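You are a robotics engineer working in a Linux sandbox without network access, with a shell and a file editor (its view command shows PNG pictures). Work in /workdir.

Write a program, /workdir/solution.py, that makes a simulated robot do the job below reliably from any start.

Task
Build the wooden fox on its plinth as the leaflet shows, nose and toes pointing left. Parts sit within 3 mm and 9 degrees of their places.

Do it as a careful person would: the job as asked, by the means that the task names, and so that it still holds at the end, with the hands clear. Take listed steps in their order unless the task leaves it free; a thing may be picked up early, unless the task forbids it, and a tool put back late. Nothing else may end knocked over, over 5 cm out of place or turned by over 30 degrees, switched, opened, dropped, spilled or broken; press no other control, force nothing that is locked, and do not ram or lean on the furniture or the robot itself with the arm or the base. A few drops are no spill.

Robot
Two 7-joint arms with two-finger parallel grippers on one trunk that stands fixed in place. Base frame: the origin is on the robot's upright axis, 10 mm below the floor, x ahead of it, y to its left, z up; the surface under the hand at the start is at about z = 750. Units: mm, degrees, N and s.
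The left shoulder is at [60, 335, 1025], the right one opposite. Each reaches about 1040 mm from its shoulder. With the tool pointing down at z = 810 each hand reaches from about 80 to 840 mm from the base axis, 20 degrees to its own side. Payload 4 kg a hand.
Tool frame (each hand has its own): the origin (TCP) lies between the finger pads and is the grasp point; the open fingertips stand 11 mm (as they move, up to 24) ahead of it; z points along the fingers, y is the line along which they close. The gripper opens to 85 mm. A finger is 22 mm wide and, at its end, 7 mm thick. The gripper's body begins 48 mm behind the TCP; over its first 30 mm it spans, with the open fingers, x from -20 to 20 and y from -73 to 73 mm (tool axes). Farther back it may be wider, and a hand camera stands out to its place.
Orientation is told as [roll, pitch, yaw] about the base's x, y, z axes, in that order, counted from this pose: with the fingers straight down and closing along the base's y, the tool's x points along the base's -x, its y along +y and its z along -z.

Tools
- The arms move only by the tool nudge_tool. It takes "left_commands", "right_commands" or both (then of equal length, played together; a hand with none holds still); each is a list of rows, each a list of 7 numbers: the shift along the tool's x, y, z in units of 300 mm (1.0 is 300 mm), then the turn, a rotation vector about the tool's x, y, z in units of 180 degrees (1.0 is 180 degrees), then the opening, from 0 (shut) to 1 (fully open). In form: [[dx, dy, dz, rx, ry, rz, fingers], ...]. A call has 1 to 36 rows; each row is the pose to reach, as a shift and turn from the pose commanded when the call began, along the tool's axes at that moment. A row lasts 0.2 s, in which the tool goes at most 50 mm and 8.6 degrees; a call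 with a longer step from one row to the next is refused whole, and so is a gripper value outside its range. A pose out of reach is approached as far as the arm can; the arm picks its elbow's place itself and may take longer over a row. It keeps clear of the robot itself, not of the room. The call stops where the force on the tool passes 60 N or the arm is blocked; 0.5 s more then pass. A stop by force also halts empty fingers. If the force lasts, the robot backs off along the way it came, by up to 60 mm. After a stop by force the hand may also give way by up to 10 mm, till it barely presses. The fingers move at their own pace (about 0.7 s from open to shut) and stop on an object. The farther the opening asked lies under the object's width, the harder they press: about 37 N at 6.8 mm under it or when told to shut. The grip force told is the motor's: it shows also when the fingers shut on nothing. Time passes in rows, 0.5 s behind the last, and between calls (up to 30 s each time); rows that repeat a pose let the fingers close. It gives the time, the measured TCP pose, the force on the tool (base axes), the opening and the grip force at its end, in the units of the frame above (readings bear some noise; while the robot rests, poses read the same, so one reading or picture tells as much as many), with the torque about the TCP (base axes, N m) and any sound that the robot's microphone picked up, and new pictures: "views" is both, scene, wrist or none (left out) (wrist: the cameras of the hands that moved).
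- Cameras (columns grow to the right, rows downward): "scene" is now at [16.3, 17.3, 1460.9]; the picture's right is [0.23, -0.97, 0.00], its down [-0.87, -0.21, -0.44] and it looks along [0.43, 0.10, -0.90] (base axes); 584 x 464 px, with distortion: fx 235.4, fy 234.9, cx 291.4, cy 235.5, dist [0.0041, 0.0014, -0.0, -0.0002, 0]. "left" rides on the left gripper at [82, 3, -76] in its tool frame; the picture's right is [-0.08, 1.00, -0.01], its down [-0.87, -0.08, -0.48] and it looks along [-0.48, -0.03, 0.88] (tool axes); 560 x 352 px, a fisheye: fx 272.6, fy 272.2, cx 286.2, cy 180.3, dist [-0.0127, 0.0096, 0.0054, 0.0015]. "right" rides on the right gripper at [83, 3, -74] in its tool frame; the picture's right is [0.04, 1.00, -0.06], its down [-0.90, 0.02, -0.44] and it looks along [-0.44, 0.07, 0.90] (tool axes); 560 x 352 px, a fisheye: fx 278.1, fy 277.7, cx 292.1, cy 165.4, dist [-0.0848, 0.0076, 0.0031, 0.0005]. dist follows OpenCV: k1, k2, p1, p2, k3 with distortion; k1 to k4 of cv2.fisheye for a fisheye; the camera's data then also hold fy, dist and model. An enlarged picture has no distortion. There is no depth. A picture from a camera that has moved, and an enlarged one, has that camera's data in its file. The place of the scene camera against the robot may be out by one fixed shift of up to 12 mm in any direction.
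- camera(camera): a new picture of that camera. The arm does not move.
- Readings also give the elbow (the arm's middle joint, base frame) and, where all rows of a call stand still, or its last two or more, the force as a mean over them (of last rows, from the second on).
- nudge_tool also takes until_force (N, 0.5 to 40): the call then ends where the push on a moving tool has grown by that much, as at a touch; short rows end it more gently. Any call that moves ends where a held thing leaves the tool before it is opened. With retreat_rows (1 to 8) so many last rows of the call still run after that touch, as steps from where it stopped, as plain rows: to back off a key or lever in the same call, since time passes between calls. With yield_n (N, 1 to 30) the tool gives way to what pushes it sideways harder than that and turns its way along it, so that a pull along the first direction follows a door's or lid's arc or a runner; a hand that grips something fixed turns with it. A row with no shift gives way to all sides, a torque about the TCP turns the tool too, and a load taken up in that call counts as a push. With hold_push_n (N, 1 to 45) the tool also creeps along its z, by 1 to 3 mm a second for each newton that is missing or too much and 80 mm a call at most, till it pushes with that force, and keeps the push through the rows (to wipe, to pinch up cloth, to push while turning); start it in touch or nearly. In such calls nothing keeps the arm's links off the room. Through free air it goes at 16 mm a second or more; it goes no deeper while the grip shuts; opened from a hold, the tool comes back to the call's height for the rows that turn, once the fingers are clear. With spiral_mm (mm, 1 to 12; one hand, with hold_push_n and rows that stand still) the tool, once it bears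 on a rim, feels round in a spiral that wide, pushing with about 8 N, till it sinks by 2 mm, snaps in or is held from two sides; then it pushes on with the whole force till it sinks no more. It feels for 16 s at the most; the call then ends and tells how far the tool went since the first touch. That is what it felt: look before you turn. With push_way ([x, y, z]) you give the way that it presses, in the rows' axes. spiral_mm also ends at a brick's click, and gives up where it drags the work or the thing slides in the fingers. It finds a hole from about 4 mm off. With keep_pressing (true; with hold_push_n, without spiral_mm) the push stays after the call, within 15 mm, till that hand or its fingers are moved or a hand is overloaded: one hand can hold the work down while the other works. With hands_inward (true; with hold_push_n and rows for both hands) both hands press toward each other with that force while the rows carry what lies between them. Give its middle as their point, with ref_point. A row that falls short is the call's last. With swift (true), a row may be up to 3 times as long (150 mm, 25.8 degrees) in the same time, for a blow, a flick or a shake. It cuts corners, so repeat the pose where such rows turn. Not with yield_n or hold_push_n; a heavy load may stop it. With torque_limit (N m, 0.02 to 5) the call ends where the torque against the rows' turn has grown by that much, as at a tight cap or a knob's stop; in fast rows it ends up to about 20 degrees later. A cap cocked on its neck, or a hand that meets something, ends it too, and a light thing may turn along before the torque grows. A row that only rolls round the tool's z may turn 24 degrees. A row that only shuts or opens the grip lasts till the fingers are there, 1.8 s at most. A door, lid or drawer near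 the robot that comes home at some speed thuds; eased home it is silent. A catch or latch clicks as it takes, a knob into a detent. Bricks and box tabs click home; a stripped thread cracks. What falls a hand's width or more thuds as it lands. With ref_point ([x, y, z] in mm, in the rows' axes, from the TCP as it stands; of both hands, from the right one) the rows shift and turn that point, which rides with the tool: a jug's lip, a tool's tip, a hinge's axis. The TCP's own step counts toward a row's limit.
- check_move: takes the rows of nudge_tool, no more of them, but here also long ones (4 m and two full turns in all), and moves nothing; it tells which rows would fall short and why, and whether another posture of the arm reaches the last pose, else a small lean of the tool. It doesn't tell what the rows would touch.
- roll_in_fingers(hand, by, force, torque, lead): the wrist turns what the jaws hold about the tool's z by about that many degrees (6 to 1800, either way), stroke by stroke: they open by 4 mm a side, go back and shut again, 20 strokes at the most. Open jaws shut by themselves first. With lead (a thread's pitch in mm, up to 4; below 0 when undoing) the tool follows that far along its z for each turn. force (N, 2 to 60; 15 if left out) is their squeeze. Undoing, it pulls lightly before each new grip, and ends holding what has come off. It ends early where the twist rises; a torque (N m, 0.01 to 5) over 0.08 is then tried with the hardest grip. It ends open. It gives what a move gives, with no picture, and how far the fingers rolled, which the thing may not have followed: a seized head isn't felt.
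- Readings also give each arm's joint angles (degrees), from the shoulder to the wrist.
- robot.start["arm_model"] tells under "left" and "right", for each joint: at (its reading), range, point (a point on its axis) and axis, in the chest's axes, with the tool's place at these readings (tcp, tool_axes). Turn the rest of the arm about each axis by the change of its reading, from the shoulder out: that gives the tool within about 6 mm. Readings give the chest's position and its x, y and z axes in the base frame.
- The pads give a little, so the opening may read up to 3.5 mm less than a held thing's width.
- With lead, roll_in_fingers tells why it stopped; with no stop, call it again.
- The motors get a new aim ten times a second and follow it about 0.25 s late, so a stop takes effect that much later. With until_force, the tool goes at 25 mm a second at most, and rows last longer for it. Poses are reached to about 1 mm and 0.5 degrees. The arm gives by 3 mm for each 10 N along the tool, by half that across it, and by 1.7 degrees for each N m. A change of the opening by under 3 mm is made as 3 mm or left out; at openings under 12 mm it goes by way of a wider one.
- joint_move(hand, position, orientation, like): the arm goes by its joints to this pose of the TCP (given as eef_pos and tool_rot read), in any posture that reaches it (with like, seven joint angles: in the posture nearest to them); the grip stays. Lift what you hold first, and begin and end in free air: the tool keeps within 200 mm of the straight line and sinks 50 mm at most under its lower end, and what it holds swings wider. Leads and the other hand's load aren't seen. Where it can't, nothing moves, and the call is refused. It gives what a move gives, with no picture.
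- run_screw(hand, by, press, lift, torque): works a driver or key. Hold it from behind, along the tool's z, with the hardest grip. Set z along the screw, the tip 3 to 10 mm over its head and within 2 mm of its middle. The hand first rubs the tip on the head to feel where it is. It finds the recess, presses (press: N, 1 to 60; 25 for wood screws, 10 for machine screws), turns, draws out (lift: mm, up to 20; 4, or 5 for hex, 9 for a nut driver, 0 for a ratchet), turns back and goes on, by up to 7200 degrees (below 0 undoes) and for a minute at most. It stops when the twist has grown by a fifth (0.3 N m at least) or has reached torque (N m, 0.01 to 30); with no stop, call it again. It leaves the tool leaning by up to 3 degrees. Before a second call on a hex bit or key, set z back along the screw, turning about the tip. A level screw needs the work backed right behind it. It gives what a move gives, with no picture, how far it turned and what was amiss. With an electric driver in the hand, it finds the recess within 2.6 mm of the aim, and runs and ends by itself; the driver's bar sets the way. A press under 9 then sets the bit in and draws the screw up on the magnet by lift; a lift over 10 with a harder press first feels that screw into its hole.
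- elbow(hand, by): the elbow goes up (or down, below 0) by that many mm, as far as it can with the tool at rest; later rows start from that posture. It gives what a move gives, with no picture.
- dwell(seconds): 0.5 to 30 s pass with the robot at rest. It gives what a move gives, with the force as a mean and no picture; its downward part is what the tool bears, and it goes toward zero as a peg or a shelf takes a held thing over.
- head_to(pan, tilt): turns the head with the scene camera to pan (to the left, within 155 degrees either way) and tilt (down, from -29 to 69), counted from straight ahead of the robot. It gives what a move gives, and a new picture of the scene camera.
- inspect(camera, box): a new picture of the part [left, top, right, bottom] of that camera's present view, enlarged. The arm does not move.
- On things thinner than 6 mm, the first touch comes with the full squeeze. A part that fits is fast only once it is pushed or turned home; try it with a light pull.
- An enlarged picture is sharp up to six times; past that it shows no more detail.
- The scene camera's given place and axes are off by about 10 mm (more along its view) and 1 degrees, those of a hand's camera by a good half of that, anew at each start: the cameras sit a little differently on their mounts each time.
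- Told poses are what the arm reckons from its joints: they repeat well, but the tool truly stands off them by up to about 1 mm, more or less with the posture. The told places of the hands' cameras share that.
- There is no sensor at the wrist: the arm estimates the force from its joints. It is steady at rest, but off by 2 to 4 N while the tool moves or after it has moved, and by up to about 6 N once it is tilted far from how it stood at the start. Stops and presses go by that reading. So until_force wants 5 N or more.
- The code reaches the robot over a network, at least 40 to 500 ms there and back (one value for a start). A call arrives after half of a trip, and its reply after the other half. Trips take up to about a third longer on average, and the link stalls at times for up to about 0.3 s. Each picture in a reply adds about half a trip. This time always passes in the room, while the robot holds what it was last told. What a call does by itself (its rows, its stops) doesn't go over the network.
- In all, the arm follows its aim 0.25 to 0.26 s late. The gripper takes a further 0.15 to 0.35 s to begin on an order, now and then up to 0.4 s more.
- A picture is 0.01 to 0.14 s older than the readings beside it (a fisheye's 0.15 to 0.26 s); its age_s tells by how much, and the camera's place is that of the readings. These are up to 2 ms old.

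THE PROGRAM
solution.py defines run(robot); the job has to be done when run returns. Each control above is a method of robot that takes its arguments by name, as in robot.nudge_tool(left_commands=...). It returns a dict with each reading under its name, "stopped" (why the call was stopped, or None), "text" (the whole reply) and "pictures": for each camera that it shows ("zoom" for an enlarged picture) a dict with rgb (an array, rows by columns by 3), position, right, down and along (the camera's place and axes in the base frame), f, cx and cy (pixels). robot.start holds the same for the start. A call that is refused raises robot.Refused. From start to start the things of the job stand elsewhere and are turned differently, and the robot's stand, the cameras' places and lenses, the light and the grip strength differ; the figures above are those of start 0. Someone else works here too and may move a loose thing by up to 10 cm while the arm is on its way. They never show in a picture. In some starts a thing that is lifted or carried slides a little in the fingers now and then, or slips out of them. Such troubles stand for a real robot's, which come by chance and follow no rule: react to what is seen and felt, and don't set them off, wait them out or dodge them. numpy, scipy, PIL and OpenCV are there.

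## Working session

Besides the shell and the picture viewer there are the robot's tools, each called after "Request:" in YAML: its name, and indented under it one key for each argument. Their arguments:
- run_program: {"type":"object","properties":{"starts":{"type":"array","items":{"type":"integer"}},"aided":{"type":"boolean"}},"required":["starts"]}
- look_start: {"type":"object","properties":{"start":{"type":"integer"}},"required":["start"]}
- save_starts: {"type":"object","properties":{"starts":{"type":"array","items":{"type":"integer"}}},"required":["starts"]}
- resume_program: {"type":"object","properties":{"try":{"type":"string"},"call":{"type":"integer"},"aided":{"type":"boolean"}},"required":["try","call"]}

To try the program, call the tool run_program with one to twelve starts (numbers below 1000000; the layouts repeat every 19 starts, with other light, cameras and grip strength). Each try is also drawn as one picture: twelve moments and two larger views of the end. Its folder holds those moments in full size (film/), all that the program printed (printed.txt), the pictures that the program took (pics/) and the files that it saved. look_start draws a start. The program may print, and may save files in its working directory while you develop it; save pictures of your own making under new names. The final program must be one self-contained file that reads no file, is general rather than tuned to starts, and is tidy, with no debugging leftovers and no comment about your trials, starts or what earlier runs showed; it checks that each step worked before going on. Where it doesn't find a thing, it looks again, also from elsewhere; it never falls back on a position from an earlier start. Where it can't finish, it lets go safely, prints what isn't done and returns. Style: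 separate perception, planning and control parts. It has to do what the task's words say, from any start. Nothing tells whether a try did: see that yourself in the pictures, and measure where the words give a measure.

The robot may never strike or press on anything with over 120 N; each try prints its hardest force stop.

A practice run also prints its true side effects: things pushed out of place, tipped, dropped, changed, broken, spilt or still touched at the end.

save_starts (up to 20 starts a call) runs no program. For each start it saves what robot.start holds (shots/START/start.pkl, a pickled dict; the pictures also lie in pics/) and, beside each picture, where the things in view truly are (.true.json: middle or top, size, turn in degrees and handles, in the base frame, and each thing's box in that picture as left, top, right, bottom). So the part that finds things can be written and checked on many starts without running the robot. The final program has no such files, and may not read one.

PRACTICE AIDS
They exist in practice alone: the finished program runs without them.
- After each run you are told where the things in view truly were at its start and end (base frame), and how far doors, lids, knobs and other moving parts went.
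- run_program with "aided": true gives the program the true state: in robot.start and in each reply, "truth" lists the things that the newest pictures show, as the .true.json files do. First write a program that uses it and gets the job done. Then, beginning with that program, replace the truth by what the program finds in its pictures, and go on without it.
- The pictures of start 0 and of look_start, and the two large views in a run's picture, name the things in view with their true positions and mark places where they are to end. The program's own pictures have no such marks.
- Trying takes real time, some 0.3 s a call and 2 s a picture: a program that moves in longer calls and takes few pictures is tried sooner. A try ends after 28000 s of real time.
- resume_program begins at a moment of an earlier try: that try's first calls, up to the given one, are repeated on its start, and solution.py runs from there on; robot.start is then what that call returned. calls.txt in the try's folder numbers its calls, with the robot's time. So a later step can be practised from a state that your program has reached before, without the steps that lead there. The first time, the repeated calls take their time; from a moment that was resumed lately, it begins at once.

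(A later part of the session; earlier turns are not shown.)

```bash
cd /workdir && cat src/20_views.py src/21_fitting.py
```

```text
# ======================================================================================
# Perception
# ======================================================================================

def ramp(values, low, high):
    return np.clip((values - low) / (high - low), 0, 1)


def warmth(rgb):
    return np.log((rgb[..., 0] + 6.0) / (rgb[..., 2] + 6.0))


def told_frame(picture):
    axes = np.array([picture["right"], picture["down"], picture["along"]]).T
    return pose(Rotation.from_matrix(axes).as_matrix(), picture["position"])


class Camera:
    """What is known of one camera: its lens, the error of its told pose and its colour cast."""

    def __init__(self, name, picture):
        self.name, self.lens = name, picture
        self.correction = np.eye(4)
        self.board_warmth, self.table_warmth, self.board_value = -0.3, 0.3, 0

    def box_around(self, points):
        """The box of the whole picture that holds these points of the camera's frame, or None."""
        lens = self.lens
        matrix = np.array([[lens["f"], 0, lens["cx"]], [0, lens.get("fy", lens["f"]), lens["cy"]], [0, 0, 1]])
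        model = cv2.fisheye if lens.get("model") == "fisheye" else cv2
        points = np.maximum(points, [-np.inf, -np.inf, 1])[:, None]
        distortion = np.array(lens.get("dist", np.zeros(4)), float)
        pixels = model.projectPoints(points, np.zeros(3), np.zeros(3), matrix, distortion)[0][:, 0]
        low = np.maximum(pixels.min(axis=0), 0).astype(int)
        high = np.minimum(pixels.max(axis=0), lens["rgb"].shape[1::-1]).astype(int)
        return low.tolist() + high.tolist() if (high - low).min() > 24 else None


class View:
    """A picture without distortion, and the solids of the robot that may stand in it."""

    def __init__(self, picture, camera, covers=()):
        self.camera, self.covers = camera, list(covers)
        self.told = told_frame(picture)
        self.focal = picture["f"]
        self.middle = np.array([picture["cx"], picture["cy"]]) - 0.5
        self.rgb = cv2.GaussianBlur(picture["rgb"].astype(np.float32), (0, 0), 0.6)
        self.size = np.array(self.rgb.shape[1::-1])

    @property
    def frame(self):
        return self.told @ self.camera.correction

    @property
    def eye(self):
        return self.frame[:3, 3]

    def project(self, points):
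        local = apply(inv(self.frame), points)
        return local[..., :2] / np.maximum(local[..., 2:], 1) * self.focal + self.middle

    def on_plane(self, pixels, height):
        """Where the lines of sight through these pixels meet a level plane."""
        rays = (np.asarray(pixels) - self.middle) / self.focal @ self.frame[:3, :2].T + self.frame[:3, 2]
        return self.eye + rays * (height - self.eye[2]) / np.minimum(rays[..., 2:], -1e-3)

    def pixel_size(self, point):
        return max(apply(inv(self.frame), point)[2], 1) / self.focal

    def inside(self, pixels, border=2):
        return ((pixels > border) & (pixels < self.size - 1 - border)).all(axis=-1)

    def silhouette(self, solids):
        mask = np.zeros(self.rgb.shape[:2], np.uint8)
        for solid in solids:
            pixels = self.project(solid.corners).clip(-2e4, 2e4).round().astype(np.int32)
            cv2.fillConvexPoly(mask, cv2.convexHull(pixels), 1)
        return mask

    @cached_property
    def paints(self):
        """For each pixel, how well it agrees with each paint, from 0 to 1."""
        smooth = cv2.GaussianBlur(self.rgb, (0, 0), 0.8)
        board, table = self.camera.board_warmth, self.camera.table_warmth
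        tone = (warmth(smooth) - board) / (table - board)
        heat = warmth(smooth) - table
        value = smooth.max(axis=2)
        light = np.log((value + 6) / (max(np.percentile(value[::4, ::4], 75), 0.9 * self.camera.board_value) + 6))
        black = ramp(light, -0.6, -1.0) * ramp(heat, 0.55, 0.2)
        orange = ramp(heat, 0.35, 0.65) * ramp(light, -2.3, -1.8)
        white = ramp(tone, 0.2, 0.35) * ramp(tone, 0.85, 0.7) * ramp(light, -0.9, -0.55)
        white = np.maximum(white, ramp(smooth.min(axis=2), 225, 245))
        wood = ramp(tone, 0.75, 1.0) * ramp(heat, 1.0, 0.6) * (1 - black)
        grey = ramp(tone, 0.9, 0.7) * np.maximum(ramp(tone, 0.1, 0.25), ramp(light, -0.3, -0.6))
        return np.dstack([orange, white, black, wood, grey, ramp(tone, 0.5, 0.2)]).astype(np.float32)


def sample(image, pixels):
    return cv2.remap(image, pixels.astype(np.float32), None, cv2.INTER_LINEAR, borderMode=cv2.BORDER_REPLICATE)


@dataclass(eq=False)
class Thing:
    """A shape at a pose. The covariance is that of a twist in its own frame. The rest tells, from
    0 to 1, how well the last picture bore out its edges and its paint, and how much of it showed."""
    shape: Shape
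    pose: np.ndarray
    covariance: np.ndarray = None
    edges: float = 0.0
    paint: float = 0.0
    seen: float = 0.0

    @property
    def match(self):
        return self.edges * ramp(self.paint, 0.1, 0.75)

    @property
    def centre(self):
        return apply(self.pose, self.shape.centre)

    @property
    def corners(self):
        return apply(self.pose, self.shape.corners)

    @property
    def solids(self):
        return [solid.at(self.pose) for solid in self.shape.solids]

    @property
    def tilt(self):
        return angle_between(self.pose[:3, 2], Z)

    @property
    def rest(self):
        """That one of the shape's resting turns to which it is nearest."""
        return max(self.shape.rests, key=lambda rest: rest[2] @ self.pose[2, :3])

    def moved(self, motion):
        return Thing(self.shape, motion @ self.pose, self.covariance)

    def surroundings(self, margin):
        return (self.corners[:, None] + margin * np.vstack([np.eye(3), -np.eye(3)])).reshape(-1, 3)

    def spread(self, shifts, turns, axes=np.eye(3)):
        """The covariance for errors along and about the given axes, through the centre."""
        local = self.pose[:3, :3].T @ axes
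        lever = np.radians(np.cross(self.shape.centre, local.T).T)
        change = np.block([[local, lever], [np.zeros((3, 3)), local]])
        change = change * np.r_[np.broadcast_to(shifts, 3), np.broadcast_to(turns, 3)]
        return change @ change.T

    def unsure(self, shifts, turns, axes=np.eye(3)):
        return Thing(self.shape, self.pose, self.spread(shifts, turns, axes))


def solids_of(things):
    return [solid for thing in things for solid in thing.solids]


def in_the_way(solids, thing, eye):
    """Those solids that may stand between the eye and the thing."""
    line, found = thing.centre - eye, []
    for solid in solids:
        middle = solid.corners.mean(axis=0)
        share = np.clip((middle - eye) @ line / (line @ line), 0, 1)
        if norm(middle - eye - share * line) < norm(solid.corners - middle, axis=1).max() + thing.shape.radius:
            found.append(solid)
    return found


def unhidden(points, solids, eye):
    clear = np.ones(len(points), bool)
    for solid in solids:
        clear &= ~solid.hides(points, eye)
    return clear


class Outline:
    """The points of a thing's edges that a view shows, with the paints on their two sides."""

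    def __init__(self, view, thing, covers):
        shape, eye = thing.shape, view.eye
        sight = unit(apply(inv(thing.pose), eye) - shape.edge_points)
        facing = np.einsum("ijk,ik->ij", shape.edge_normals, sight)
        rim = (facing.min(axis=1) <= 0) & (facing.max(axis=1) > 0)
        strong = rim | (shape.edge_paints[:, 0] != shape.edge_paints[:, 1])
        along = np.cross(shape.edge_normals[:, 0], shape.edge_normals[:, 1])
        shading = np.where(shape.edge_paints[:, 0] == BLACK, 0.3, 0.7) * ramp(norm(along, axis=1), 0.25, 0.8)
        weight = np.where(strong, 1, shading)
        points = apply(thing.pose, shape.edge_points)
        kept = np.flatnonzero((rim | (facing.min(axis=1) > 0.15)) & (weight > 0))
        kept = kept[unhidden(points[kept], thing.solids, eye)]
        whole = weight[kept].sum()
        kept = kept[view.inside(view.project(points[kept]))]
        kept = kept[unhidden(points[kept], covers, eye)]

        front = facing[kept].argmax(axis=1)
        self.weight, self.rim, self.strong = weight[kept], rim[kept], strong[kept]
        self.seen = self.weight.sum() / max(whole, 1)
        self.inner, self.outer = shape.edge_paints[kept, front], shape.edge_paints[kept, 1 - front]
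        self.pixels = view.project(points[kept])
        to_camera = inv(view.frame) @ thing.pose
        local = apply(to_camera, shape.edge_points[kept])
        across = np.cross(local, along[kept] @ to_camera[:3, :3].T) * (1 - 2 * front)[:, None]
        across /= norm(across[:, :2], axis=1, keepdims=True)
        self.normals = across[:, :2]
        gain = across @ to_camera[:3, :3] * view.focal / local[:, 2:]
        self.jacobian = np.hstack([gain, np.radians(np.cross(shape.edge_points[kept], gain))])

    def candidates(self, view, reach, most=5):
        """The likeliest colour steps across each edge point: offsets in pixels, contrasts, scores."""
        steps = np.arange(-reach - 2, reach + 3, dtype=np.float32)
        normals = self.normals.astype(np.float32)[:, None]
        grid = self.pixels.astype(np.float32)[:, None] + normals * steps[:, None]
        aside = normals[..., ::-1] * np.float32([1.5, -1.5])
        profile = sum(sample(view.rgb, grid + side * aside) for side in (-1, 0, 1)) / 3
        difference = profile[:, 2:] - profile[:, :-2]
        change = np.sqrt(np.einsum("ijk,ijk->ij", difference, difference))
        before, peak, after = change[:, :-2], change[:, 1:-1], change[:, 2:]
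        offsets = steps[2:-2] + (0.5 * (before - after) / np.minimum(before - 2 * peak + after, -1e-6)).clip(-1, 1)
        is_peak = (peak >= before) & (peak > after) & (peak > 0.3 * cv2.dilate(peak, np.ones((1, 7))))
        brightness = np.maximum(profile[:, 2:-2, 0], profile[:, 2:-2, 2]) + 30
        contrast = is_peak * np.maximum(peak - 3 * np.percentile(change[::4], 25), 0) / brightness
        tints, rows = sample(view.paints, grid), np.arange(len(grid))
        inner = tints[rows, :-4, self.inner]
        outer = np.where(self.rim[:, None], 1 - tints[rows, 4:, self.inner], tints[rows, 4:, self.outer])
        scores = (contrast / (contrast + 0.08) * (0.1 + 0.9 * inner) * (0.35 + 0.65 * outer)) ** 2
        best = np.argpartition(-scores, most, axis=1)[:, :most]
        return [table[rows[:, None], best] for table in (offsets, contrast, scores)]


def paint_agreement(view, thing, covers):
    """The share of the thing's visible surface that shows the paint that it should have."""
    shape = thing.shape
    points = apply(thing.pose, shape.face_points)
    facing = np.einsum("ij,ij->i", shape.face_normals @ thing.pose[:3, :3].T, unit(view.eye - points))
    pixels = view.project(points)
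    kept = np.flatnonzero((facing > 0) & view.inside(pixels))
    kept = kept[unhidden(points[kept], thing.solids + covers, view.eye)]
    columns, rows = pixels[kept].round().astype(int).T
    return view.paints[rows, columns, shape.face_paints[kept]] @ facing[kept] / max(facing[kept].sum(), 1)


GOOD_MATCH, LEAST_MATCH = 0.72, 0.55
TRIAL_STEPS = 1.2 * np.random.default_rng(0).standard_normal((400, 6))


def fit(view, guess, others=()):
    """Moves the guess, within its covariance, till its edges lie on those of the picture."""
    covers = in_the_way(view.covers + solids_of(others), guess, view.eye)
    thing, outline = Thing(guess.shape, guess.pose), Outline(view, guess, covers)
    unseen = Thing(guess.shape, guess.pose, guess.covariance)
    if len(outline.weight) < 12:
        return unseen
    noise = np.hypot(0.1 / view.pixel_size(guess.centre), 0.3)
    doubt = np.sqrt(np.einsum("ij,jk,ik->i", outline.jacobian, guess.covariance, outline.jacobian).mean())
    prior, widest = inv(guess.covariance), np.clip(0.5 * doubt, 3 * noise, 25)
    for width in np.geomspace(widest, 2.5 * noise, 4):
        offsets, contrast, scores = outline.candidates(view, int(max(6, 5 * width)))
        weight = outline.weight * np.where(outline.strong, 1, 2.5 * noise / width) * guess.shape.spacing / 5
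        moved, step = untwist(inv(guess.pose) @ thing.pose), np.zeros(6)
        if width == widest:
            trials = TRIAL_STEPS @ np.linalg.cholesky(guess.covariance).T
            misses = (offsets[::3] - (trials @ outline.jacobian[::3].T)[..., None].astype(np.float32)) / width
            step = trials[((np.sqrt(scores[::3]) / (1 + 2 * misses ** 2)).max(axis=2) @ weight[::3]).argmax()]
        for narrowed in width * np.array([1, 0.9, 0.8, 0.7]):
            nearness = np.exp(-((offsets - (outline.jacobian @ step)[:, None]) / narrowed) ** 2 / 2)
            total = (scores * nearness).sum(axis=1) + 1e-12
            trust = weight * total / (total + 0.04) / max(noise, 0.3 * narrowed) ** 2
            information = prior + outline.jacobian.T @ (outline.jacobian * trust[:, None])
            pull = outline.jacobian.T @ (trust * (scores * nearness * offsets).sum(axis=1) / total)
            step = np.linalg.solve(information, pull - prior @ moved)
        thing.edges = np.average((ramp(contrast, 0, 0.04) * nearness).max(axis=1), weights=outline.weight)
        thing.pose = thing.pose @ twist(step)
        outline = Outline(view, thing, covers)
        if len(outline.weight) < 12:
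            return unseen
    thing.covariance, thing.seen = inv(information), outline.seen
    thing.paint = paint_agreement(view, thing, covers)
    return thing


def search(view, guess, others=(), tries=8, enough=0.8):
    """The best of several fits, begun at poses scattered round the guess and round the best so far."""
    def refit(place, covariance):
        rough = fit(view, Thing(guess.shape, place, covariance), others)
        return max(rough, fit(view, Thing(guess.shape, rough.pose, covariance / 9), others), key=lambda thing: thing.match)

    best = refit(guess.pose, guess.covariance)
    for count, step in enumerate(TRIAL_STEPS[:tries] @ np.linalg.cholesky(guess.covariance).T):
        if best.match > enough:
            break
        start, share = (guess, 0.7) if count % 2 else (best, 0.3)
        trial = refit(start.pose @ twist(share * step), share ** 2 * guess.covariance)
        best = max(best, trial, key=lambda thing: thing.match)
    return best


def locate(view, expected, others=(), shifts=2.5, turns=5, axes=np.eye(3)):
    """Finds a thing near its expected pose and weighs the two; None if it is not there.

    A sighting that the expected pose cannot account for stands alone: the thing has moved.
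    """
    near = fit(view, expected.unsure(1, 1.5), others)
    far = near if near.edges > 0.8 else search(view, expected.unsure(shifts, turns, axes), others, tries=6)
    thing = far if far.edges > near.edges + 0.05 else near
    if thing.edges < (0.45 if thing is near else LEAST_MATCH) or thing.paint < 0.15 or thing.seen < 0.1:
        return None
    sight = turn_between(Z, thing.centre - view.eye)
    thing.covariance = thing.covariance + thing.spread((0.15, 0.15, 0.7), 0.6, sight)
    miss = untwist(inv(expected.pose) @ thing.pose)
    sureness = inv(expected.covariance + thing.covariance)
    if miss @ sureness @ miss < 25:
        gain = expected.covariance @ sureness
        thing.pose, thing.covariance = expected.pose @ twist(gain @ miss), gain @ thing.covariance
    return thing
```

```bash
cd /workdir && cat src/22_bench.py src/23_detect.py
```

```text
class Bench:
    """The blue board, the plinth on it and the free table round it. Its frame lies in the
    middle of the board's top, with x pointing away from the robot."""

    ROUGH_HEIGHT = 750
    THICKNESS = 9
    CELL = 3

    def __init__(self, view, plinth=None):
        self.height = plinth.pose[2, 3] if plinth else self.ROUGH_HEIGHT
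        self.frame = shift([550, 0, self.height])
        cells, rgb = self._from_above(view)
        tone, value = warmth(rgb), rgb.max(axis=2)
        central = (abs(cells[..., :2]) < (170, 300)).all(axis=2)
        lit = value > 0.4 * np.median(value[central])
        board = np.percentile(tone[central & lit], 25)
        blue = ((tone < board + 0.17) & lit).astype(np.uint8)
        _, labels = cv2.connectedComponents(cv2.morphologyEx(blue, cv2.MORPH_OPEN, np.ones((5, 5))))
        largest = np.bincount(labels[central], minlength=2)[1:].argmax() + 1
        if (labels == largest).sum() * self.CELL ** 2 < 1e5:
            raise Trouble("the board is not in view")
        middle, size, angle = cv2.minAreaRect(cells[labels == largest][:, :2].astype(np.float32))
        self.frame = self.frame @ pose(turn(Z, (angle + 45) % 90 - 45), [*middle, 0])
        self.half = np.sort(size) / 2

        cells, rgb = self._from_above(view)
        tone = warmth(rgb)
        beyond = (abs(cells[..., :2]) - self.half).max(axis=2)
        border = (beyond > 8) & (beyond < 35)
        board, table = np.median(tone[beyond < 0]), np.median(tone[border])
        view.camera.board_warmth, view.camera.table_warmth = board, table
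        self.low = -self.half - (self._table_beyond(view, -X, 25), self._table_beyond(view, -Y, 170))
        self.high = self.half + (self._table_beyond(view, X, 60), self._table_beyond(view, Y, 170))
        self.plinth = plinth or self.find_plinth(view)

    def _from_above(self, view):
        xs, ys = np.mgrid[-450:451:self.CELL, -750:751:self.CELL]
        cells = np.dstack([xs, ys, np.zeros(xs.shape)])
        return cells, sample(view.rgb, view.project(apply(self.frame, cells)))

    def _table_beyond(self, view, outward, least):
        """How far the bare table runs on from one side of the board, up to its edge or the leaflet."""
        half, along = np.r_[self.half, 0], np.cross(Z, outward)
        distances = np.arange(least - 14, 280, self.CELL)
        cells = (outward * (half + distances[:, None, None]) + along * half * np.linspace(-1, 1, 100)[:, None]
                 - self.THICKNESS * Z)
        colours = np.log(sample(view.rgb, view.project(apply(self.frame, cells))) + 6)
        ended = np.maximum.accumulate(abs(colours[3:] - colours[:-3]).max(axis=2) > 0.16).mean(axis=1) > 0.3
        return max(least, distances[2:][np.r_[ended, True].argmax()])

    def beyond_board(self, points):
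        """How far the points lie beyond the board's edge, seen from above; below 0 on it."""
        return (abs(apply(inv(self.frame), points)[..., :2]) - self.half).max(axis=-1)

    def beyond_table(self, points):
        local = apply(inv(self.frame), points)[..., :2]
        return np.maximum(local - self.high, self.low - local).max(axis=-1)

    def ground(self, points, margin=0):
        """The height of the table, board or plinth under the points, the last two wider by the margin."""
        slab = self.plinth.shape
        local = apply(inv(self.plinth.pose), points) * [1, 1, 0] + Z
        return (self.height - self.THICKNESS * (self.beyond_board(points) > margin)
                + slab.height * (slab.solids[0].distance(local) < margin))

    def grid(self, rows, columns):
        """The middles of so many like cells of the table, in the bench's frame."""
        shares = [((row + 0.5) / rows, (column + 0.5) / columns) for column in range(columns) for row in range(rows)]
        return np.c_[self.low + (self.high - self.low) * shares, np.zeros(len(shares))]

    def find_plinth(self, view):
        """A rough pose of the plinth: the plinth-sized patch of the board that is darkest."""
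        cells, rgb = self._from_above(view)
        value = rgb.max(axis=2)
        on_board = (abs(cells[..., :2]) < self.half).all(axis=2) & view.inside(view.project(apply(self.frame, cells)))
        light = value / np.percentile(value[on_board], 60)
        dark = ramp(light, 0.9, 0.7) * ramp(light, 0.25, 0.35) * on_board * (warmth(rgb) < view.camera.table_warmth)
        share = cv2.blur(dark, (200 // self.CELL, 100 // self.CELL))
        middle = apply(self.frame, cells[share > 0.95 * share.max()].mean(axis=0))
        middle = view.on_plane(view.project(middle), self.height + 8)
        shape = Shape("plinth", PLINTH)
        return Thing(shape, pose(self.frame[:3, :3] @ turn(Z, -90), middle) @ shift(-shape.centre))

    def adopt_colours(self, view, scene):
        """Sets the colour cast of the view's camera by the board in it."""
        pixels = np.mgrid[4:view.size[0]:8, 4:view.size[1]:8].reshape(2, -1).T
        pixels = pixels[self.beyond_board(view.on_plane(pixels, self.height)) < -20]
        colours = view.rgb[pixels[:, 1], pixels[:, 0]]
        view.camera.board_value = np.median(colours.max(axis=1))
        view.camera.board_warmth = np.percentile(warmth(colours), 30)
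        view.camera.table_warmth = view.camera.board_warmth + scene.table_warmth - scene.board_warmth


def calibrate(sightings, touches):
    """Returns the plinth at its true pose and size, and sets the cameras' corrections.

    A sighting is a view and the pose, in its camera's frame, of a plinth of nominal size.
    The touches tell, by camera, at what height that camera's hand felt the plinth's top.
    """
    cameras = list({view.camera: None for view, _ in sightings})
    rough = levelled(sightings[-1][0].told @ sightings[-1][1])
    top = np.array([np.mean(PLINTH.corners, axis=0)[0], 0, np.max(PLINTH.corners, axis=0)[2]])

    def unpack(values):
        errors = dict(zip(cameras, values[5:].reshape(-1, 9)))
        return rough @ twist(np.r_[values[:3], 0, 0, values[3]]), 1 + values[4] / 100, errors

    def residuals(values):
        place, scale, errors = unpack(values)
        terms = [[(place[2, 3] - Bench.ROUGH_HEIGHT) / 10, values[4] / 8]]
        # Each camera sits askew on its mount (six values) and its carrier reckons a little off (three).
        terms += [error / [8, 8, 12, 1, 1, 1, 0.7, 0.7, 0.5] for error in errors.values()]
        for view, seen in sightings:
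            error = errors[view.camera]
            expected = inv(shift(error[6:]) @ view.told @ twist(error[:6])) @ place
            far = norm(seen[:3, 3]) / 1000
            terms += [(apply(seen, top) * scale - apply(expected, top * scale)) / (0.3 + np.array([1, 1, 6]) * far ** 2),
                      untwist(inv(expected) @ seen)[3:] / [far, far, 0.2]]
        terms += [[(height + errors[camera][8] - place[2, 3] - top[2] * scale) / 0.2]
                  for camera, height in touches.items()]
        return np.concatenate(terms)

    values = least_squares(residuals, np.zeros(5 + 9 * len(cameras)), method="lm", ftol=1e-4).x
    place, scale, errors = unpack(least_squares(residuals, values, loss="soft_l1", f_scale=2, ftol=1e-4).x)
    for camera, error in errors.items():
        camera.correction = twist(error[:6])
    return Thing(Shape("plinth", PLINTH, scale), place)


class Finder:
    """Explains the painted patches of one view by loose parts."""

    def __init__(self, view, shapes, bench, known, hints=()):
        self.view, self.shapes, self.bench = view, shapes, bench
        self.known, self.hints = [bench.plinth, *known], hints
        self.pixel = view.pixel_size(view.on_plane(view.size / 2, bench.height))
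        pixels = np.dstack(np.meshgrid(*map(np.arange, view.size)))
        off_table = bench.beyond_table(view.on_plane(pixels, bench.height - bench.THICKNESS)) > -3
        slab, *tenons = bench.plinth.solids
        top = Solid(slab.corners[slab.corners[:, 2] > bench.plinth.centre[2]], slab.planes)
        on_plinth = cv2.erode(view.silhouette([top]), self._disc(2)) > 0
        self.blind = (off_table | self._covered(view.covers, 5) | self._covered(solids_of(known) + tenons, 2.5)
                      | (self._covered([slab], 2.5) & ~on_plinth))
        self.paints = view.paints[..., :WOOD].copy()
        if (on_plinth & ~self.blind).any():
            value = view.rgb.max(axis=2)
            light = value[on_plinth] / np.median(value[on_plinth & ~self.blind])
            self.paints[on_plinth, BLACK] *= ramp(light, 0.7, 0.5)
            self.paints[on_plinth, WHITE] *= ramp(light, 1.25, 1.45)

    def _disc(self, radius):
        return cv2.getStructuringElement(cv2.MORPH_ELLIPSE, (2 * int(round(radius / self.pixel)) + 1,) * 2)

    def _covered(self, solids, margin):
        return cv2.dilate(self.view.silhouette(solids), self._disc(margin)) > 0

    def parts(self):
        found = []
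        open_pixels = self.paints.sum(axis=2) > 0.5
        for _ in range(30):
            patch = self._largest_patch(open_pixels & ~self.blind)
            if patch is None:
                break
            thing = self._explain(patch)
            explained = self._covered(thing.solids, 1.5) if thing else np.zeros_like(patch)
            if (explained & patch).sum() * self.pixel ** 2 < 60:
                open_pixels &= ~patch
                continue
            found.append(thing)
            self.known.append(thing)
            self.blind |= explained
        return found

    def _largest_patch(self, mask):
        mask = cv2.morphologyEx(mask.astype(np.uint8), cv2.MORPH_OPEN, self._disc(1.2))
        _, labels, stats, _ = cv2.connectedComponentsWithStats(cv2.morphologyEx(mask, cv2.MORPH_CLOSE, self._disc(2)))
        areas = stats[1:, cv2.CC_STAT_AREA] * self.pixel ** 2
        return labels == areas.argmax() + 1 if areas.max(initial=0) > 100 else None

    def _explain(self, patch):
        """The part that best explains the patch, or one of the parts that make it up."""
        pixels = np.argwhere(patch)[:, ::-1]
        stride = max(int(5 / self.pixel), int(np.sqrt(len(pixels) / 120)))
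        amounts = self.paints[patch].sum(axis=0)
        amounts += (cv2.dilate(patch.astype(np.uint8), np.ones((int(24 / self.pixel),) * 2)) & self.blind).sum()

        def merit(thing):
            share = (self._covered(thing.solids, 1) & patch).sum() / len(pixels)
            return thing.match + 0.3 * share + 0.04 * (thing.tilt < 25) - (share < 0.03)

        guesses = [Thing(hint.shape, hint.pose) for hint in self.hints if (self.view.silhouette(hint.solids) & patch).any()]
        fits = []
        for spots in (pixels.mean(axis=0)[None], pixels[(pixels % stride == 0).all(axis=1)]):
            spots = spots[self.view.inside(spots, 14 / self.pixel)]
            if len(spots):
                guesses += self._proposals(spots, amounts)
            fits += [self._fit(guess) for guess in guesses]
            guesses = []
            if not fits:
                continue
            best = max(fits, key=merit)
            if best.match > 0.4:
                about = shift(best.shape.centre)
                turned = [best.pose @ about @ pose(turn(Z, angle)) @ inv(about) for angle in (0, 90, 180, 270)]
                best = max([best] + [self._fit(Thing(best.shape, place)) for place in turned], key=merit)
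            fits = [best]
            if best.match > GOOD_MATCH:
                break
        return next((self._settled(thing) for thing in fits if thing.match > LEAST_MATCH and thing.seen > 0.5), None)

    def _settled(self, thing):
        """The part resting flat on the ground, unless the picture speaks against that."""
        rest = thing.rest
        height = self.bench.ground(thing.centre) - ((thing.shape.corners - thing.shape.centre) @ rest[2]).min()
        rotation = turn_between(thing.pose[:3, :3] @ rest[2], Z) @ thing.pose[:3, :3]
        place = pose(rotation, self.view.on_plane(self.view.project(thing.centre), height)) @ shift(-thing.shape.centre)
        flat = fit(self.view, Thing(thing.shape, place).unsure((1.5, 1.5, 0.4), (0.15, 0.15, 3)), self.known)
        return flat if flat.match > thing.match - 0.05 else thing

    def _fit(self, guess):
        at_edge = abs(self.bench.beyond_board(guess.centre)) < guess.shape.radius
        guess = guess.unsure(3, 8) if at_edge else guess.unsure((2.5, 2.5, 1.5), (4, 4, 8))
        return fit(self.view, guess, self.known)

    def _turns(self, shape, at_edge):
        """The ways in which the shape may lie; over the board's edge it may also lean."""
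        yaws = Rotation.from_rotvec(np.outer(np.arange(0, 360, 12), Z), degrees=True).as_matrix()
        turns = [yaws @ rest for rest in shape.rests]
        if at_edge:
            turns += [turn(axis, lean) @ yaws for axis in self.bench.frame[:3, :2].T for lean in (-14, 14)]
        return np.vstack(turns)

    def _proposals(self, spots, amounts, most=7):
        """Rough poses, centred on the spots, whose painted surface covers most of the like paint."""
        view, ranked = self.view, []
        evidence = np.where(self.blind[..., None], 0, 2 * self.paints - 1)
        evidence = cv2.GaussianBlur(evidence, (0, 0), 1.2 / self.pixel)
        places = view.on_plane(spots, self.bench.height + 12)
        place = places.mean(axis=0)
        to_pixels = view.project(place + np.eye(3)) - view.project(place)
        sight = unit(view.eye - place)
        magnification = norm(np.cross(*to_pixels.T))
        for shape in self.shapes:
            turns = self._turns(shape, abs(self.bench.beyond_board(places)).min() < shape.radius)
            painted = np.flatnonzero(shape.face_paints[:200] < WOOD)
            paints = shape.face_paints[painted]
            weights = np.maximum(sight @ turns @ shape.face_normals[painted].T, 0) * shape.area / 200 * magnification
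            likely = (weights @ np.eye(WOOD)[paints] < 1.5 * amounts + 250 * magnification).all(axis=1)
            turns, weights = turns[likely], weights[likely]
            offsets = (shape.face_points[painted] - shape.centre) @ (turns.transpose(0, 2, 1) @ to_pixels)
            middles = np.einsum("ijk,ij->ik", offsets, weights) / weights.sum(axis=1)[:, None]
            offsets = (offsets - middles[:, None]).round().astype(np.int32)
            scores = np.zeros((len(turns), len(spots)))
            for k, (column, row) in enumerate(spots.round().astype(np.int32)):
                rows = (offsets[..., 1] + row).clip(0, view.size[1] - 1)
                columns = (offsets[..., 0] + column).clip(0, view.size[0] - 1)
                scores[:, k] = (evidence[rows, columns, paints] * weights).sum(axis=1)
            best = scores.max(axis=1) * np.where(turns[:, 2, 2] > 0.9, 1.15, 1)
            ranked += [(best[k], shape, turns[k], spots[scores[k].argmax()] - middles[k]) for k in np.argsort(-best)[:30]]

        chosen = []
        for score, shape, rotation, pixel in sorted(ranked, key=lambda entry: -entry[0]):
            above_ground = -((shape.corners - shape.centre) @ rotation[2]).min()
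            ground = self.bench.ground(view.on_plane(pixel, self.bench.height + above_ground))
            thing = Thing(shape, pose(rotation, view.on_plane(pixel, ground + above_ground)) @ shift(-shape.centre))
            alike = [gap(other.pose, thing.pose)[1] for other in chosen if other.shape is shape]
            if score > 30 * magnification and len(chosen) < most and len(alike) < 4 and min(alike, default=180) > 25:
                chosen.append(thing)
        return chosen
```

```bash
cd /workdir && cat src/30_kinematics.py src/31_planner.py
```

```text
# ======================================================================================
# Planning
# ======================================================================================

class Kinematics:
    """An arm as shoulder, elbow and wrist, with the elbow held as high as it goes."""

    def __init__(self, start, side):
        model = start["arm_model"][side]
        chest = pose(np.array(start["chest axes"]).T, start["chest position"])
        self.shoulder, elbow, wrist = apply(chest, model["point"])[1::2]
        self.upper = norm(elbow - self.shoulder)
        self.fore = norm(wrist - elbow)
        self.hand = norm(apply(chest, model["tcp"]) - wrist)
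        self.span = self.upper + self.fore - 4
        hinge = np.array(model["tool_axes"]) @ model["axis"][5]
        self.roll_sign = np.sign(np.dot(model["tool_axes"][2], model["axis"][6]))
        self.roll_zero = self.roll_sign * model["at"][6] + np.degrees(np.arctan2(hinge[1], hinge[0]))

    def wrist(self, tool):
        return tool[:3, 3] - self.hand * tool[:3, 2]

    def stretch(self, tool):
        return norm(self.wrist(tool) - self.shoulder)

    def elbow(self, tool):
        line = unit(self.wrist(tool) - self.shoulder)
        length = np.clip(self.stretch(tool), 150, self.span)
        along = (self.upper ** 2 - self.fore ** 2 + length ** 2) / (2 * length)
        rise = np.sqrt(self.upper ** 2 - along ** 2)
        return self.shoulder + along * line + rise * unit(Z - line[2] * line)

    def wrist_angles(self, tool):
        """The last three joints: twist of the forearm, bend of the wrist, roll of the hand."""
        elbow = self.elbow(tool)
        forearm = unit(self.wrist(tool) - elbow)
        hinge = np.cross(forearm, tool[:3, 2])
        roll = self.roll_zero - np.degrees(np.arctan2(hinge @ tool[:3, 1], hinge @ tool[:3, 0]))
        return (angle_between(hinge, np.cross(elbow - self.shoulder, forearm)),
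                angle_between(forearm, tool[:3, 2]), (roll + 180) % 360 - 180)

    def reaches(self, tool):
        """Whether the arm gets there within its joints' ranges, clear of the trunk and the other arm."""
        twisted, bend, roll = self.wrist_angles(tool)
        ahead, aside, _ = self.wrist(tool)
        return (270 < self.stretch(tool) < self.span and twisted < 120 and 30 < bend < 114 and abs(roll) < 168
                and ahead > 170 and aside * np.sign(self.shoulder[1]) > -185)

    def eased(self, tool, pivot=None):
        """The pose leaned about the pivot, or else its TCP, just enough to come within reach."""
        pivot = tool[:3, 3] if pivot is None else pivot
        axis = np.cross(pivot - self.shoulder, Z) * (1 if self.stretch(tool) > 400 else -1)
        for lean in range(0, 41, 2):
            leaned = pose(turn(axis, lean), pivot) @ shift(-pivot) @ tool
            if 265 < self.stretch(leaned) < self.span and self.wrist_angles(leaned)[1] < 114:
                return leaned
        return tool

    def rolled(self, tool, roll):
        """The pose turned about its z so that the last joint reads the given angle."""
        return tool @ pose(turn(Z, roll - self.wrist_angles(tool)[2]))

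    def sweep(self, start, goal, start_roll):
        """Poses along the line from start to goal that turn the way the last joint allows."""
        first, last = self.wrist_angles(start)[2], self.wrist_angles(goal)[2]
        first += 360 * round((start_roll - first) / 360)
        end = pose(turn_between(start[:3, 2], goal[:3, 2]) @ start[:3, :3], goal[:3, 3])
        distance, lean = gap(start, end)
        count = int(max(distance / 42, lean / 6, abs(last - first) / 15)) + 1
        return [self.rolled(self.eased(blend(start, end, s)), first + s * (last - first))
                for s in np.arange(1, count + 1) / count]


@dataclass(frozen=True)
class Step:
    """A part's place in the plinth's frame at nominal size, and the steps that it stands on."""
    name: str
    position: tuple
    supports: tuple = ()


def leaflet():
    """The steps in the leaflet's order."""
    def on(supports, name, x, y=0):
        below = supports[0].position[2] + np.max(KIT[supports[0].name].corners, axis=0)[2]
        return Step(name, (x, y, below), tuple(supports))

    paws = [Step("paw", (x, y, np.max(PLINTH.corners, axis=0)[2])) for x in (0, 80) for y in (18, -18)]
    legs = [on([paw], "thigh" if paw.position[0] else "foreleg", *paw.position[:2]) for paw in paws]
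    chest, haunch = on(legs[:2], "chest", 0), on(legs[2:], "haunch", 80)
    back = on([chest, haunch], "back", 42)
    neck = on([chest], "neck", -10)
    head = on([neck], "head", -14)
    ears = [on([head], "ear", -15, y) for y in (13, -13)]
    tail = on([haunch], "tail", 90)
    return [*paws, *legs, chest, haunch, back, neck, head, *ears, tail, on([tail], "tip", 100)]


def distinct(things):
    """The things without those that lie where an earlier one does."""
    kept = []
    for thing in things:
        if all(min(thing.solids[0].distance(other.centre), other.solids[0].distance(thing.centre)) > 3 for other in kept):
            kept.append(thing)
    return kept


class World:
    """What is known of the work: the bench, the parts that are built in and the loose ones."""

    def __init__(self, bench):
        self.bench = bench
        self.scale = bench.plinth.shape.scale
        self.shapes = {name: Shape(name, design, self.scale) for name, design in KIT.items()}
        self.built, self.loose = {}, []

    @property
    def fixed(self):
        return [self.bench.plinth, *self.built.values()]

    def others(self, *things):
        return [other for other in self.fixed + self.loose if other not in things]

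    def drawn(self, step):
        """The step's part where the leaflet has it."""
        return Thing(self.shapes[step.name], self.bench.plinth.pose @ shift(np.array(step.position) * self.scale))

    def note(self, found):
        """Takes newly seen loose parts in, in place of those that were thought to lie there."""
        self.loose = distinct(found + self.loose)

    def forget(self, thing):
        self.loose = [other for other in self.loose if other is not thing]

    def supports(self, step):
        return [self.built[below] for below in step.supports] or [self.bench.plinth]

    def seat(self, step, supports):
        """Where the step's part comes to sit on its supports as they were seen."""
        def tenon(thing):
            return min((solid.corners.mean(axis=0) for solid in thing.solids[1:]), key=lambda at: norm(at - drawn[:3, 3]))

        drawn = self.drawn(step).pose
        ideal = [self.drawn(below) for below in step.supports] or [self.bench.plinth]
        return shift(np.mean([tenon(seen) - tenon(planned) for seen, planned in zip(supports, ideal)], axis=0)) @ drawn

    def in_place(self, thing, step):
        seat = self.seat(step, self.supports(step))
        misses = [gap(thing.pose @ pose(turn(Z, yaw)), seat) for yaw in {0, 180 * thing.shape.reversible}]
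        return thing.shape.name == step.name and any(distance < 2.8 and angle < 7 for distance, angle in misses)

    def build_in(self, thing, step):
        self.forget(thing)
        self.built[step] = thing

    def doubt(self, step):
        """Counts the step's part and those on it as loose, so that they get looked at again."""
        for above in [other for other in self.built if step in other.supports]:
            self.doubt(above)
        if step in self.built:
            self.note([self.built.pop(step)])

    def candidates(self, step):
        """The loose parts that can serve for the step; one that lies on the plinth has to go first."""
        things = [thing for thing in self.loose if thing.shape.name == step.name]
        return [thing for thing in things if self.bench.ground(thing.centre) > self.bench.height + 1] or things


@dataclass
class Grasp:
    """The tool's pose in the part's frame, the part's width there, and how good a hold it is."""
    tool: np.ndarray
    width: float
    merit: float
    flush: bool = False


@dataclass
class Plan:
    """Which arm takes which part how, and the free place for it unless it goes into the fox."""
    side: str
    thing: Thing
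    grasp: Grasp
    opening: float
    place: np.ndarray = None


# Where the fingertips hold each upright part (x, z), and how far along x they may give way.
# The back and the tip narrow upward, so they are held flush with their bottom faces.
HOLDS = {"paw": (-1, 11, 5), "foreleg": (0, 15, 5), "thigh": (-1, 15, 7), "chest": (4, 3, 12),
         "haunch": (-4, 3, 12), "back": (0, 0, 10), "neck": (-3, 3, 4), "head": (0, 5, 4),
         "ear": (0, 1.5, 0), "tail": (6, 12, 4), "tip": (1, 0, 3)}


def building_grasps(shape):
    """Grasps from above with which the part can be set into the fox, the best first."""
    x, z, leeway = np.array(HOLDS[shape.name]) * shape.scale
    lengthwise = shape.name == "ear"
    width = np.ptp(shape.corners[:, 0 if lengthwise else 1])
    grasps = []
    for yaw, aside, lean in product((0, 180), {0, -leeway, leeway}, (0, -10, 10, -20, 20)):
        rotation = turn(Z, yaw + 90 * lengthwise) @ turn(Y, lean) @ FINGERS_DOWN
        tips = pose(rotation, [x + aside, 0, z + 7 * np.sin(np.radians(abs(lean)))])
        grasps.append(Grasp(tips @ shift(-fingertip(width) * Z), width, -abs(lean) / 4 - 2 * bool(aside), z == 0))
    return sorted(grasps, key=lambda grasp: -grasp.merit)


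def pinch(thing, tips):
    """The grasp that closing the fingers at this pose of their tips gives, or None if it won't hold."""
    points = apply(inv(tips) @ thing.pose, thing.shape.skin)
    beyond = np.max([abs(points[:, 0]) - 10, points[:, 2] + 1.5, -points[:, 2] - 36], axis=0)
    between, around = points[beyond < 0], points[beyond < 3]
    if len(between) < 30:
        return None
    low, high = between[:, 1].min(), between[:, 1].max()
    one, other = between[between[:, 1] < low + 0.4][:, ::2], between[between[:, 1] > high - 0.4][:, ::2]
    skew = cdist(one, other).min() / (high - low)
    wedge = (np.ptp(around[:, 1]) - (high - low)) / 3
    if skew > 0.15 or wedge > 0.25 or not 12 < high - low < 78:
        return None
    spread = min(np.ptp(one, axis=0).max(), np.ptp(other, axis=0).max(), 12)
    overhang = norm(apply(inv(tips), thing.centre)[::2] - (one.mean(axis=0) + other.mean(axis=0)) / 2)
    tool = inv(thing.pose) @ tips @ shift([0, (low + high) / 2, -fingertip(high - low)])
    return Grasp(tool, high - low, spread / 3 - 25 * skew - 15 * wedge - overhang / 6)


def moving_grasps(thing):
    """Grasps that hold the part however it lies, the best first."""
    axis = thing.pose[:3, 0 if abs(thing.pose[2, 2]) > 0.8 else 2]
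    heading = np.degrees(np.arctan2(axis[1], axis[0]))
    bottom = thing.corners[:, 2].min() + 1.5
    grasps = []
    for quarter, askew, lean, aside, height in product(
            range(4), (0, -12, 12, 45), (0, -15, -30, 30, 60), (0, -5, 5, -10, 10),
            {bottom, max(bottom, thing.centre[2] - 6)}):
        yaw = turn(Z, heading + 90 * quarter + askew)
        tips = np.r_[thing.centre[:2], height + 10 * np.sin(np.radians(abs(lean)))] + yaw[:, 0] * aside
        grasp = pinch(thing, pose(yaw @ turn(Y, lean) @ FINGERS_DOWN, tips))
        if grasp:
            grasp.merit -= abs(aside) / 10 + abs(lean) / 60 + bool(askew)
            grasps.append(grasp)
    return sorted(grasps, key=lambda grasp: -grasp.merit)


# By how much a held part may shift and turn unseen, in the tool's axes.
PLAY_IN_HAND = (0.4, 0.3, 0.5), (0.3, 0.8, 0.3)


def squeezed(thing, grasp):
    """The part, given in the tool's frame, as the closing fingers centre and square it."""
    planned = inv(grasp.tool)
    off = untwist(thing.pose @ grasp.tool) * [1, 0, 1, 0, 1, 0]
    return Thing(thing.shape, twist(off) @ planned).unsure(*PLAY_IN_HAND)


class Planner:
    STEEPEST_LEAN = 66
    MARGIN = 12

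    def __init__(self, world, arms):
        self.world, self.bench, self.arms = world, world.bench, arms

    def clearance(self, tool, opening, things):
        """The least distance, up to 10, between the things and the hand on its way in to this pose."""
        solids = hand_solids(round(opening))
        corners = apply(tool, np.vstack([solid.corners for solid in solids]))
        above = corners[:, 2] - self.bench.ground(corners, 1)
        pads = 2 * len(solids[0].corners)
        past_front_edge = apply(inv(self.bench.frame), corners)[:, 0] < self.bench.low[0]
        if (above[:pads].min() < -2.5 or above[pads:].min() < 2
                or (self.bench.beyond_table(corners[~past_front_edge]) > -5).any()):
            return -10
        near = [thing for thing in things if norm(thing.centre - tool[:3, 3]) < 250 + thing.shape.radius]
        if not near:
            return 10
        points = np.vstack([apply(inv(tool) @ thing.pose, thing.shape.skin[::2]) for thing in near])
        points = np.vstack([points, points + 25 * Z, points + 50 * Z])
        least = 10
        for solid in solids:
            close = ((points > solid.corners.min(axis=0) - 10) & (points < solid.corners.max(axis=0) + 10)).all(axis=1)
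            least = solid.distance(points[close]).min(initial=least)
        return least

    def room(self, thing, grasp, others):
        """The free space round the open fingers at a grasp, and the opening that gives most."""
        best = (-np.inf, 0)
        for spare in (7, 4.5, 2.5):
            opening = min(grasp.width + 2 * spare, 85)
            if best[0] < spare:
                best = max(best, (min(self.clearance(thing.pose @ grasp.tool, opening, others), spare), opening))
        return best

    def ways_in(self, step):
        """The arms and grasps with which the step's part can be set into its place."""
        drawn = self.world.drawn(step)
        return [(side, grasp) for grasp in building_grasps(drawn.shape) for side, arm in self.arms.items()
                if arm.reaches(drawn.pose @ grasp.tool) and arm.reaches(shift(14 * Z) @ drawn.pose @ grasp.tool)
                and self.clearance(shift(Z) @ drawn.pose @ grasp.tool, grasp.width + 5, self.world.fixed) > 0]

    def building(self, thing, step, others):
        """The best plan for taking the part straight to its place in the fox, or None."""
        if thing.tilt > 35:
            return None
        options = []
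        for side, grasp in self.ways_in(step):
            arm = self.arms[side]
            if arm.reaches(thing.pose @ grasp.tool):
                room, opening = self.room(thing, grasp, others)
                strain = ramp(arm.stretch(self.world.drawn(step).pose @ grasp.tool), arm.span - 100, arm.span) ** 2
                merit = grasp.merit + min(room, 5) - 1.5 * strain - arm.stretch(thing.pose @ grasp.tool) / 500
                if room > 1.5:
                    options.append((merit, Plan(side, thing, grasp, opening)))
        return max(options, key=lambda option: option[0])[1] if options else None

    def moving(self, thing, rests, takers, others, least_room=1.5):
        """A plan for laying the part, in one of the rests, at a free place within the takers' reach."""
        grasps = (building_grasps(thing.shape) if thing.tilt < 35 else []) + moving_grasps(thing)
        spots, tried = self._free_spots(thing, takers), 0
        for rest, grasp in product(rests, grasps):
            laid = self._laid(thing.shape, rest, grasp)
            sides = [side for side, arm in self.arms.items() if laid is not None and arm.reaches(thing.pose @ grasp.tool)]
            room, opening = self.room(thing, grasp, others) if sides else (-np.inf, 0)
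            if room < least_room or self.clearance(thing.pose @ grasp.tool, opening, [thing]) < 1:
                continue
            for side in sorted(sides, key=lambda side: side not in takers):
                place = self._free_place(self.arms[side], thing, laid, grasp, spots)
                if place is not None:
                    return Plan(side, thing, grasp, opening, place)
            tried += 1
            if tried > 12:
                break
        return None

    def _laid(self, shape, rest, grasp):
        """The part's pose over the origin in which this grasp can let it settle into the rest, or None."""
        pointing = rest @ grasp.tool[:3, 2]
        excess = max(angle_between(pointing, -Z) - self.STEEPEST_LEAN, 0)
        axis = np.cross(pointing, -Z)
        corners = (shape.corners - shape.centre) @ rest.T
        sole = corners[corners[:, 2] < corners[:, 2].min() + 0.3]
        tipped = sole @ turn(axis, 1.7 * excess).T @ unit(np.cross(axis, Z))
        if excess > 28 or (excess and not tipped.min() < 0 < tipped.max()):
            return None
        rotation = turn(axis, excess) @ rest
        laid = pose(rotation, -((shape.corners - shape.centre) @ rotation[2]).min() * Z) @ shift(-shape.centre)
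        hand = np.vstack([solid.corners for solid in hand_solids(round(grasp.width))])
        return laid if apply(laid @ grasp.tool, hand)[:, 2].min() > (-0.5 if grasp.flush else 0.8) else None

    def _free_spots(self, thing, takers, most=10):
        """Roomy places on the board, well apart, the best first."""
        half = self.bench.half - 45
        xs, ys = np.mgrid[-half[0]:half[0]:12, -half[1]:half[1]:12].reshape(2, -1)
        spots = apply(self.bench.frame, np.c_[xs, ys, 0 * xs])
        taken = np.vstack([apply(other.pose, other.shape.edge_points[::5]) for other in self.world.others(thing)])
        room = cdist(spots[:, :2], taken[:, :2]).min(axis=1) - thing.shape.radius
        handy = np.zeros(len(spots), bool)
        for side in takers:
            shoulder = self.arms[side].shoulder
            distance = norm((spots - shoulder)[:, :2], axis=1)
            handy |= (distance > 310) & (distance < 690) & (spots[:, 1] * np.sign(shoulder[1]) > -150)
        merit = np.minimum(room, 60) - norm(spots - thing.centre, axis=1) / 30 - abs(spots[:, 1]) / 20
        chosen = []
        for k in np.argsort(-merit):
            if handy[k] and room[k] > 8 and len(chosen) < most and all(norm(spots[k] - spot) > 50 for spot in chosen):
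                chosen.append(spots[k])
        return chosen

    def _free_place(self, arm, thing, laid, grasp, spots):
        def effort(place):
            twisted, bend, roll = arm.wrist_angles(place @ grasp.tool)
            return twisted / 2 + abs(bend - 70) + abs(roll - first_roll) / 6 + max(abs(roll) - 120, 0)

        first_roll = arm.wrist_angles(thing.pose @ grasp.tool)[2]
        for spot in spots:
            places = [pose(turn(Z, yaw), spot) @ laid for yaw in range(0, 360, 20)]
            for place in sorted((place for place in places if arm.reaches(place @ grasp.tool)), key=effort):
                if self.clearance(place @ grasp.tool, min(grasp.width + 14, 85), self.world.others(thing)) > 6:
                    return place
        return None

    def next_move(self, things, step):
        """What to do first to get one of these parts built in, the first one if possible."""
        plans = (plan for thing in things for plan in [self.building(thing, step, self.world.others(thing))] if plan)
        return next(plans, None) or next(filter(None, (self.preparing(thing, step) for thing in things)), None)

    def preparing(self, thing, step):
        """A plan that stands the part up, brings it within reach or into the open, or clears a neighbour away."""
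        takers = {side for side, _ in self.ways_in(step)}
        better = sorted((rest for rest in thing.shape.rests if angle_between(rest[:, 2], Z) < max(thing.tilt - 45, 1)),
                        key=lambda rest: -rest[2, 2])

        def own_move(least_room):
            others = self.world.others(thing)
            return (self.moving(thing, better, takers, others, least_room)
                    or self.moving(thing, [thing.rest], takers, others, least_room))

        plan = own_move(1.5)
        neighbours = sorted((other for other in self.world.loose if 0 < norm(other.centre - thing.centre) < 110),
                            key=lambda other: norm(other.centre - thing.centre) - other.shape.radius)
        for other in neighbours:
            plan = plan or self.moving(other, [other.rest], self.arms, self.world.others(other))
        return plan or own_move(-2)

    def headroom(self, tool, opening, load=None):
        """How far the hand and its load, a thing in the tool's frame, are above all that is near them."""
        things = self.world.others()
        circles = np.array([[*thing.centre[:2], thing.shape.radius + 22, thing.corners[:, 2].max()] for thing in things])
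        least = np.inf
        for solid in hand_solids(round(opening)) + ([load] if load else []):
            corners = apply(tool, solid.corners)
            middle = corners[:, :2].mean(axis=0)
            near = norm(circles[:, :2] - middle, axis=1) < circles[:, 2] + norm(corners[:, :2] - middle, axis=1).max()
            least = min(least, corners[:, 2].min() - circles[near, 3].max(initial=self.bench.height + 50 * self.world.scale))
        return least

    def raised(self, side, tool, opening, load=None):
        """The pose lifted till the hand and its load are above all that is near them."""
        return self.arms[side].eased(shift(max(self.MARGIN - self.headroom(tool, opening, load), 0) * Z) @ tool)

    def route(self, side, start, roll, goal, opening, load=None):
        """Poses that lead up, across no higher than the things on the bench need, and down to the goal."""
        arm = self.arms[side]
        path = line = [start] + arm.sweep(start, goal, roll)
        for _ in range(2):
            needed = maximum_filter1d([tool[2, 3] + self.MARGIN - self.headroom(tool, opening, load) for tool in path], 3)
            needed = np.minimum(np.maximum.accumulate(needed), np.maximum.accumulate(needed[::-1])[::-1])
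            path = [arm.eased(shift(max(height - tool[2, 3], 0) * Z) @ tool) for tool, height in zip(line, needed)]
        return [path[0], *path, path[-1], arm.eased(goal)]
```

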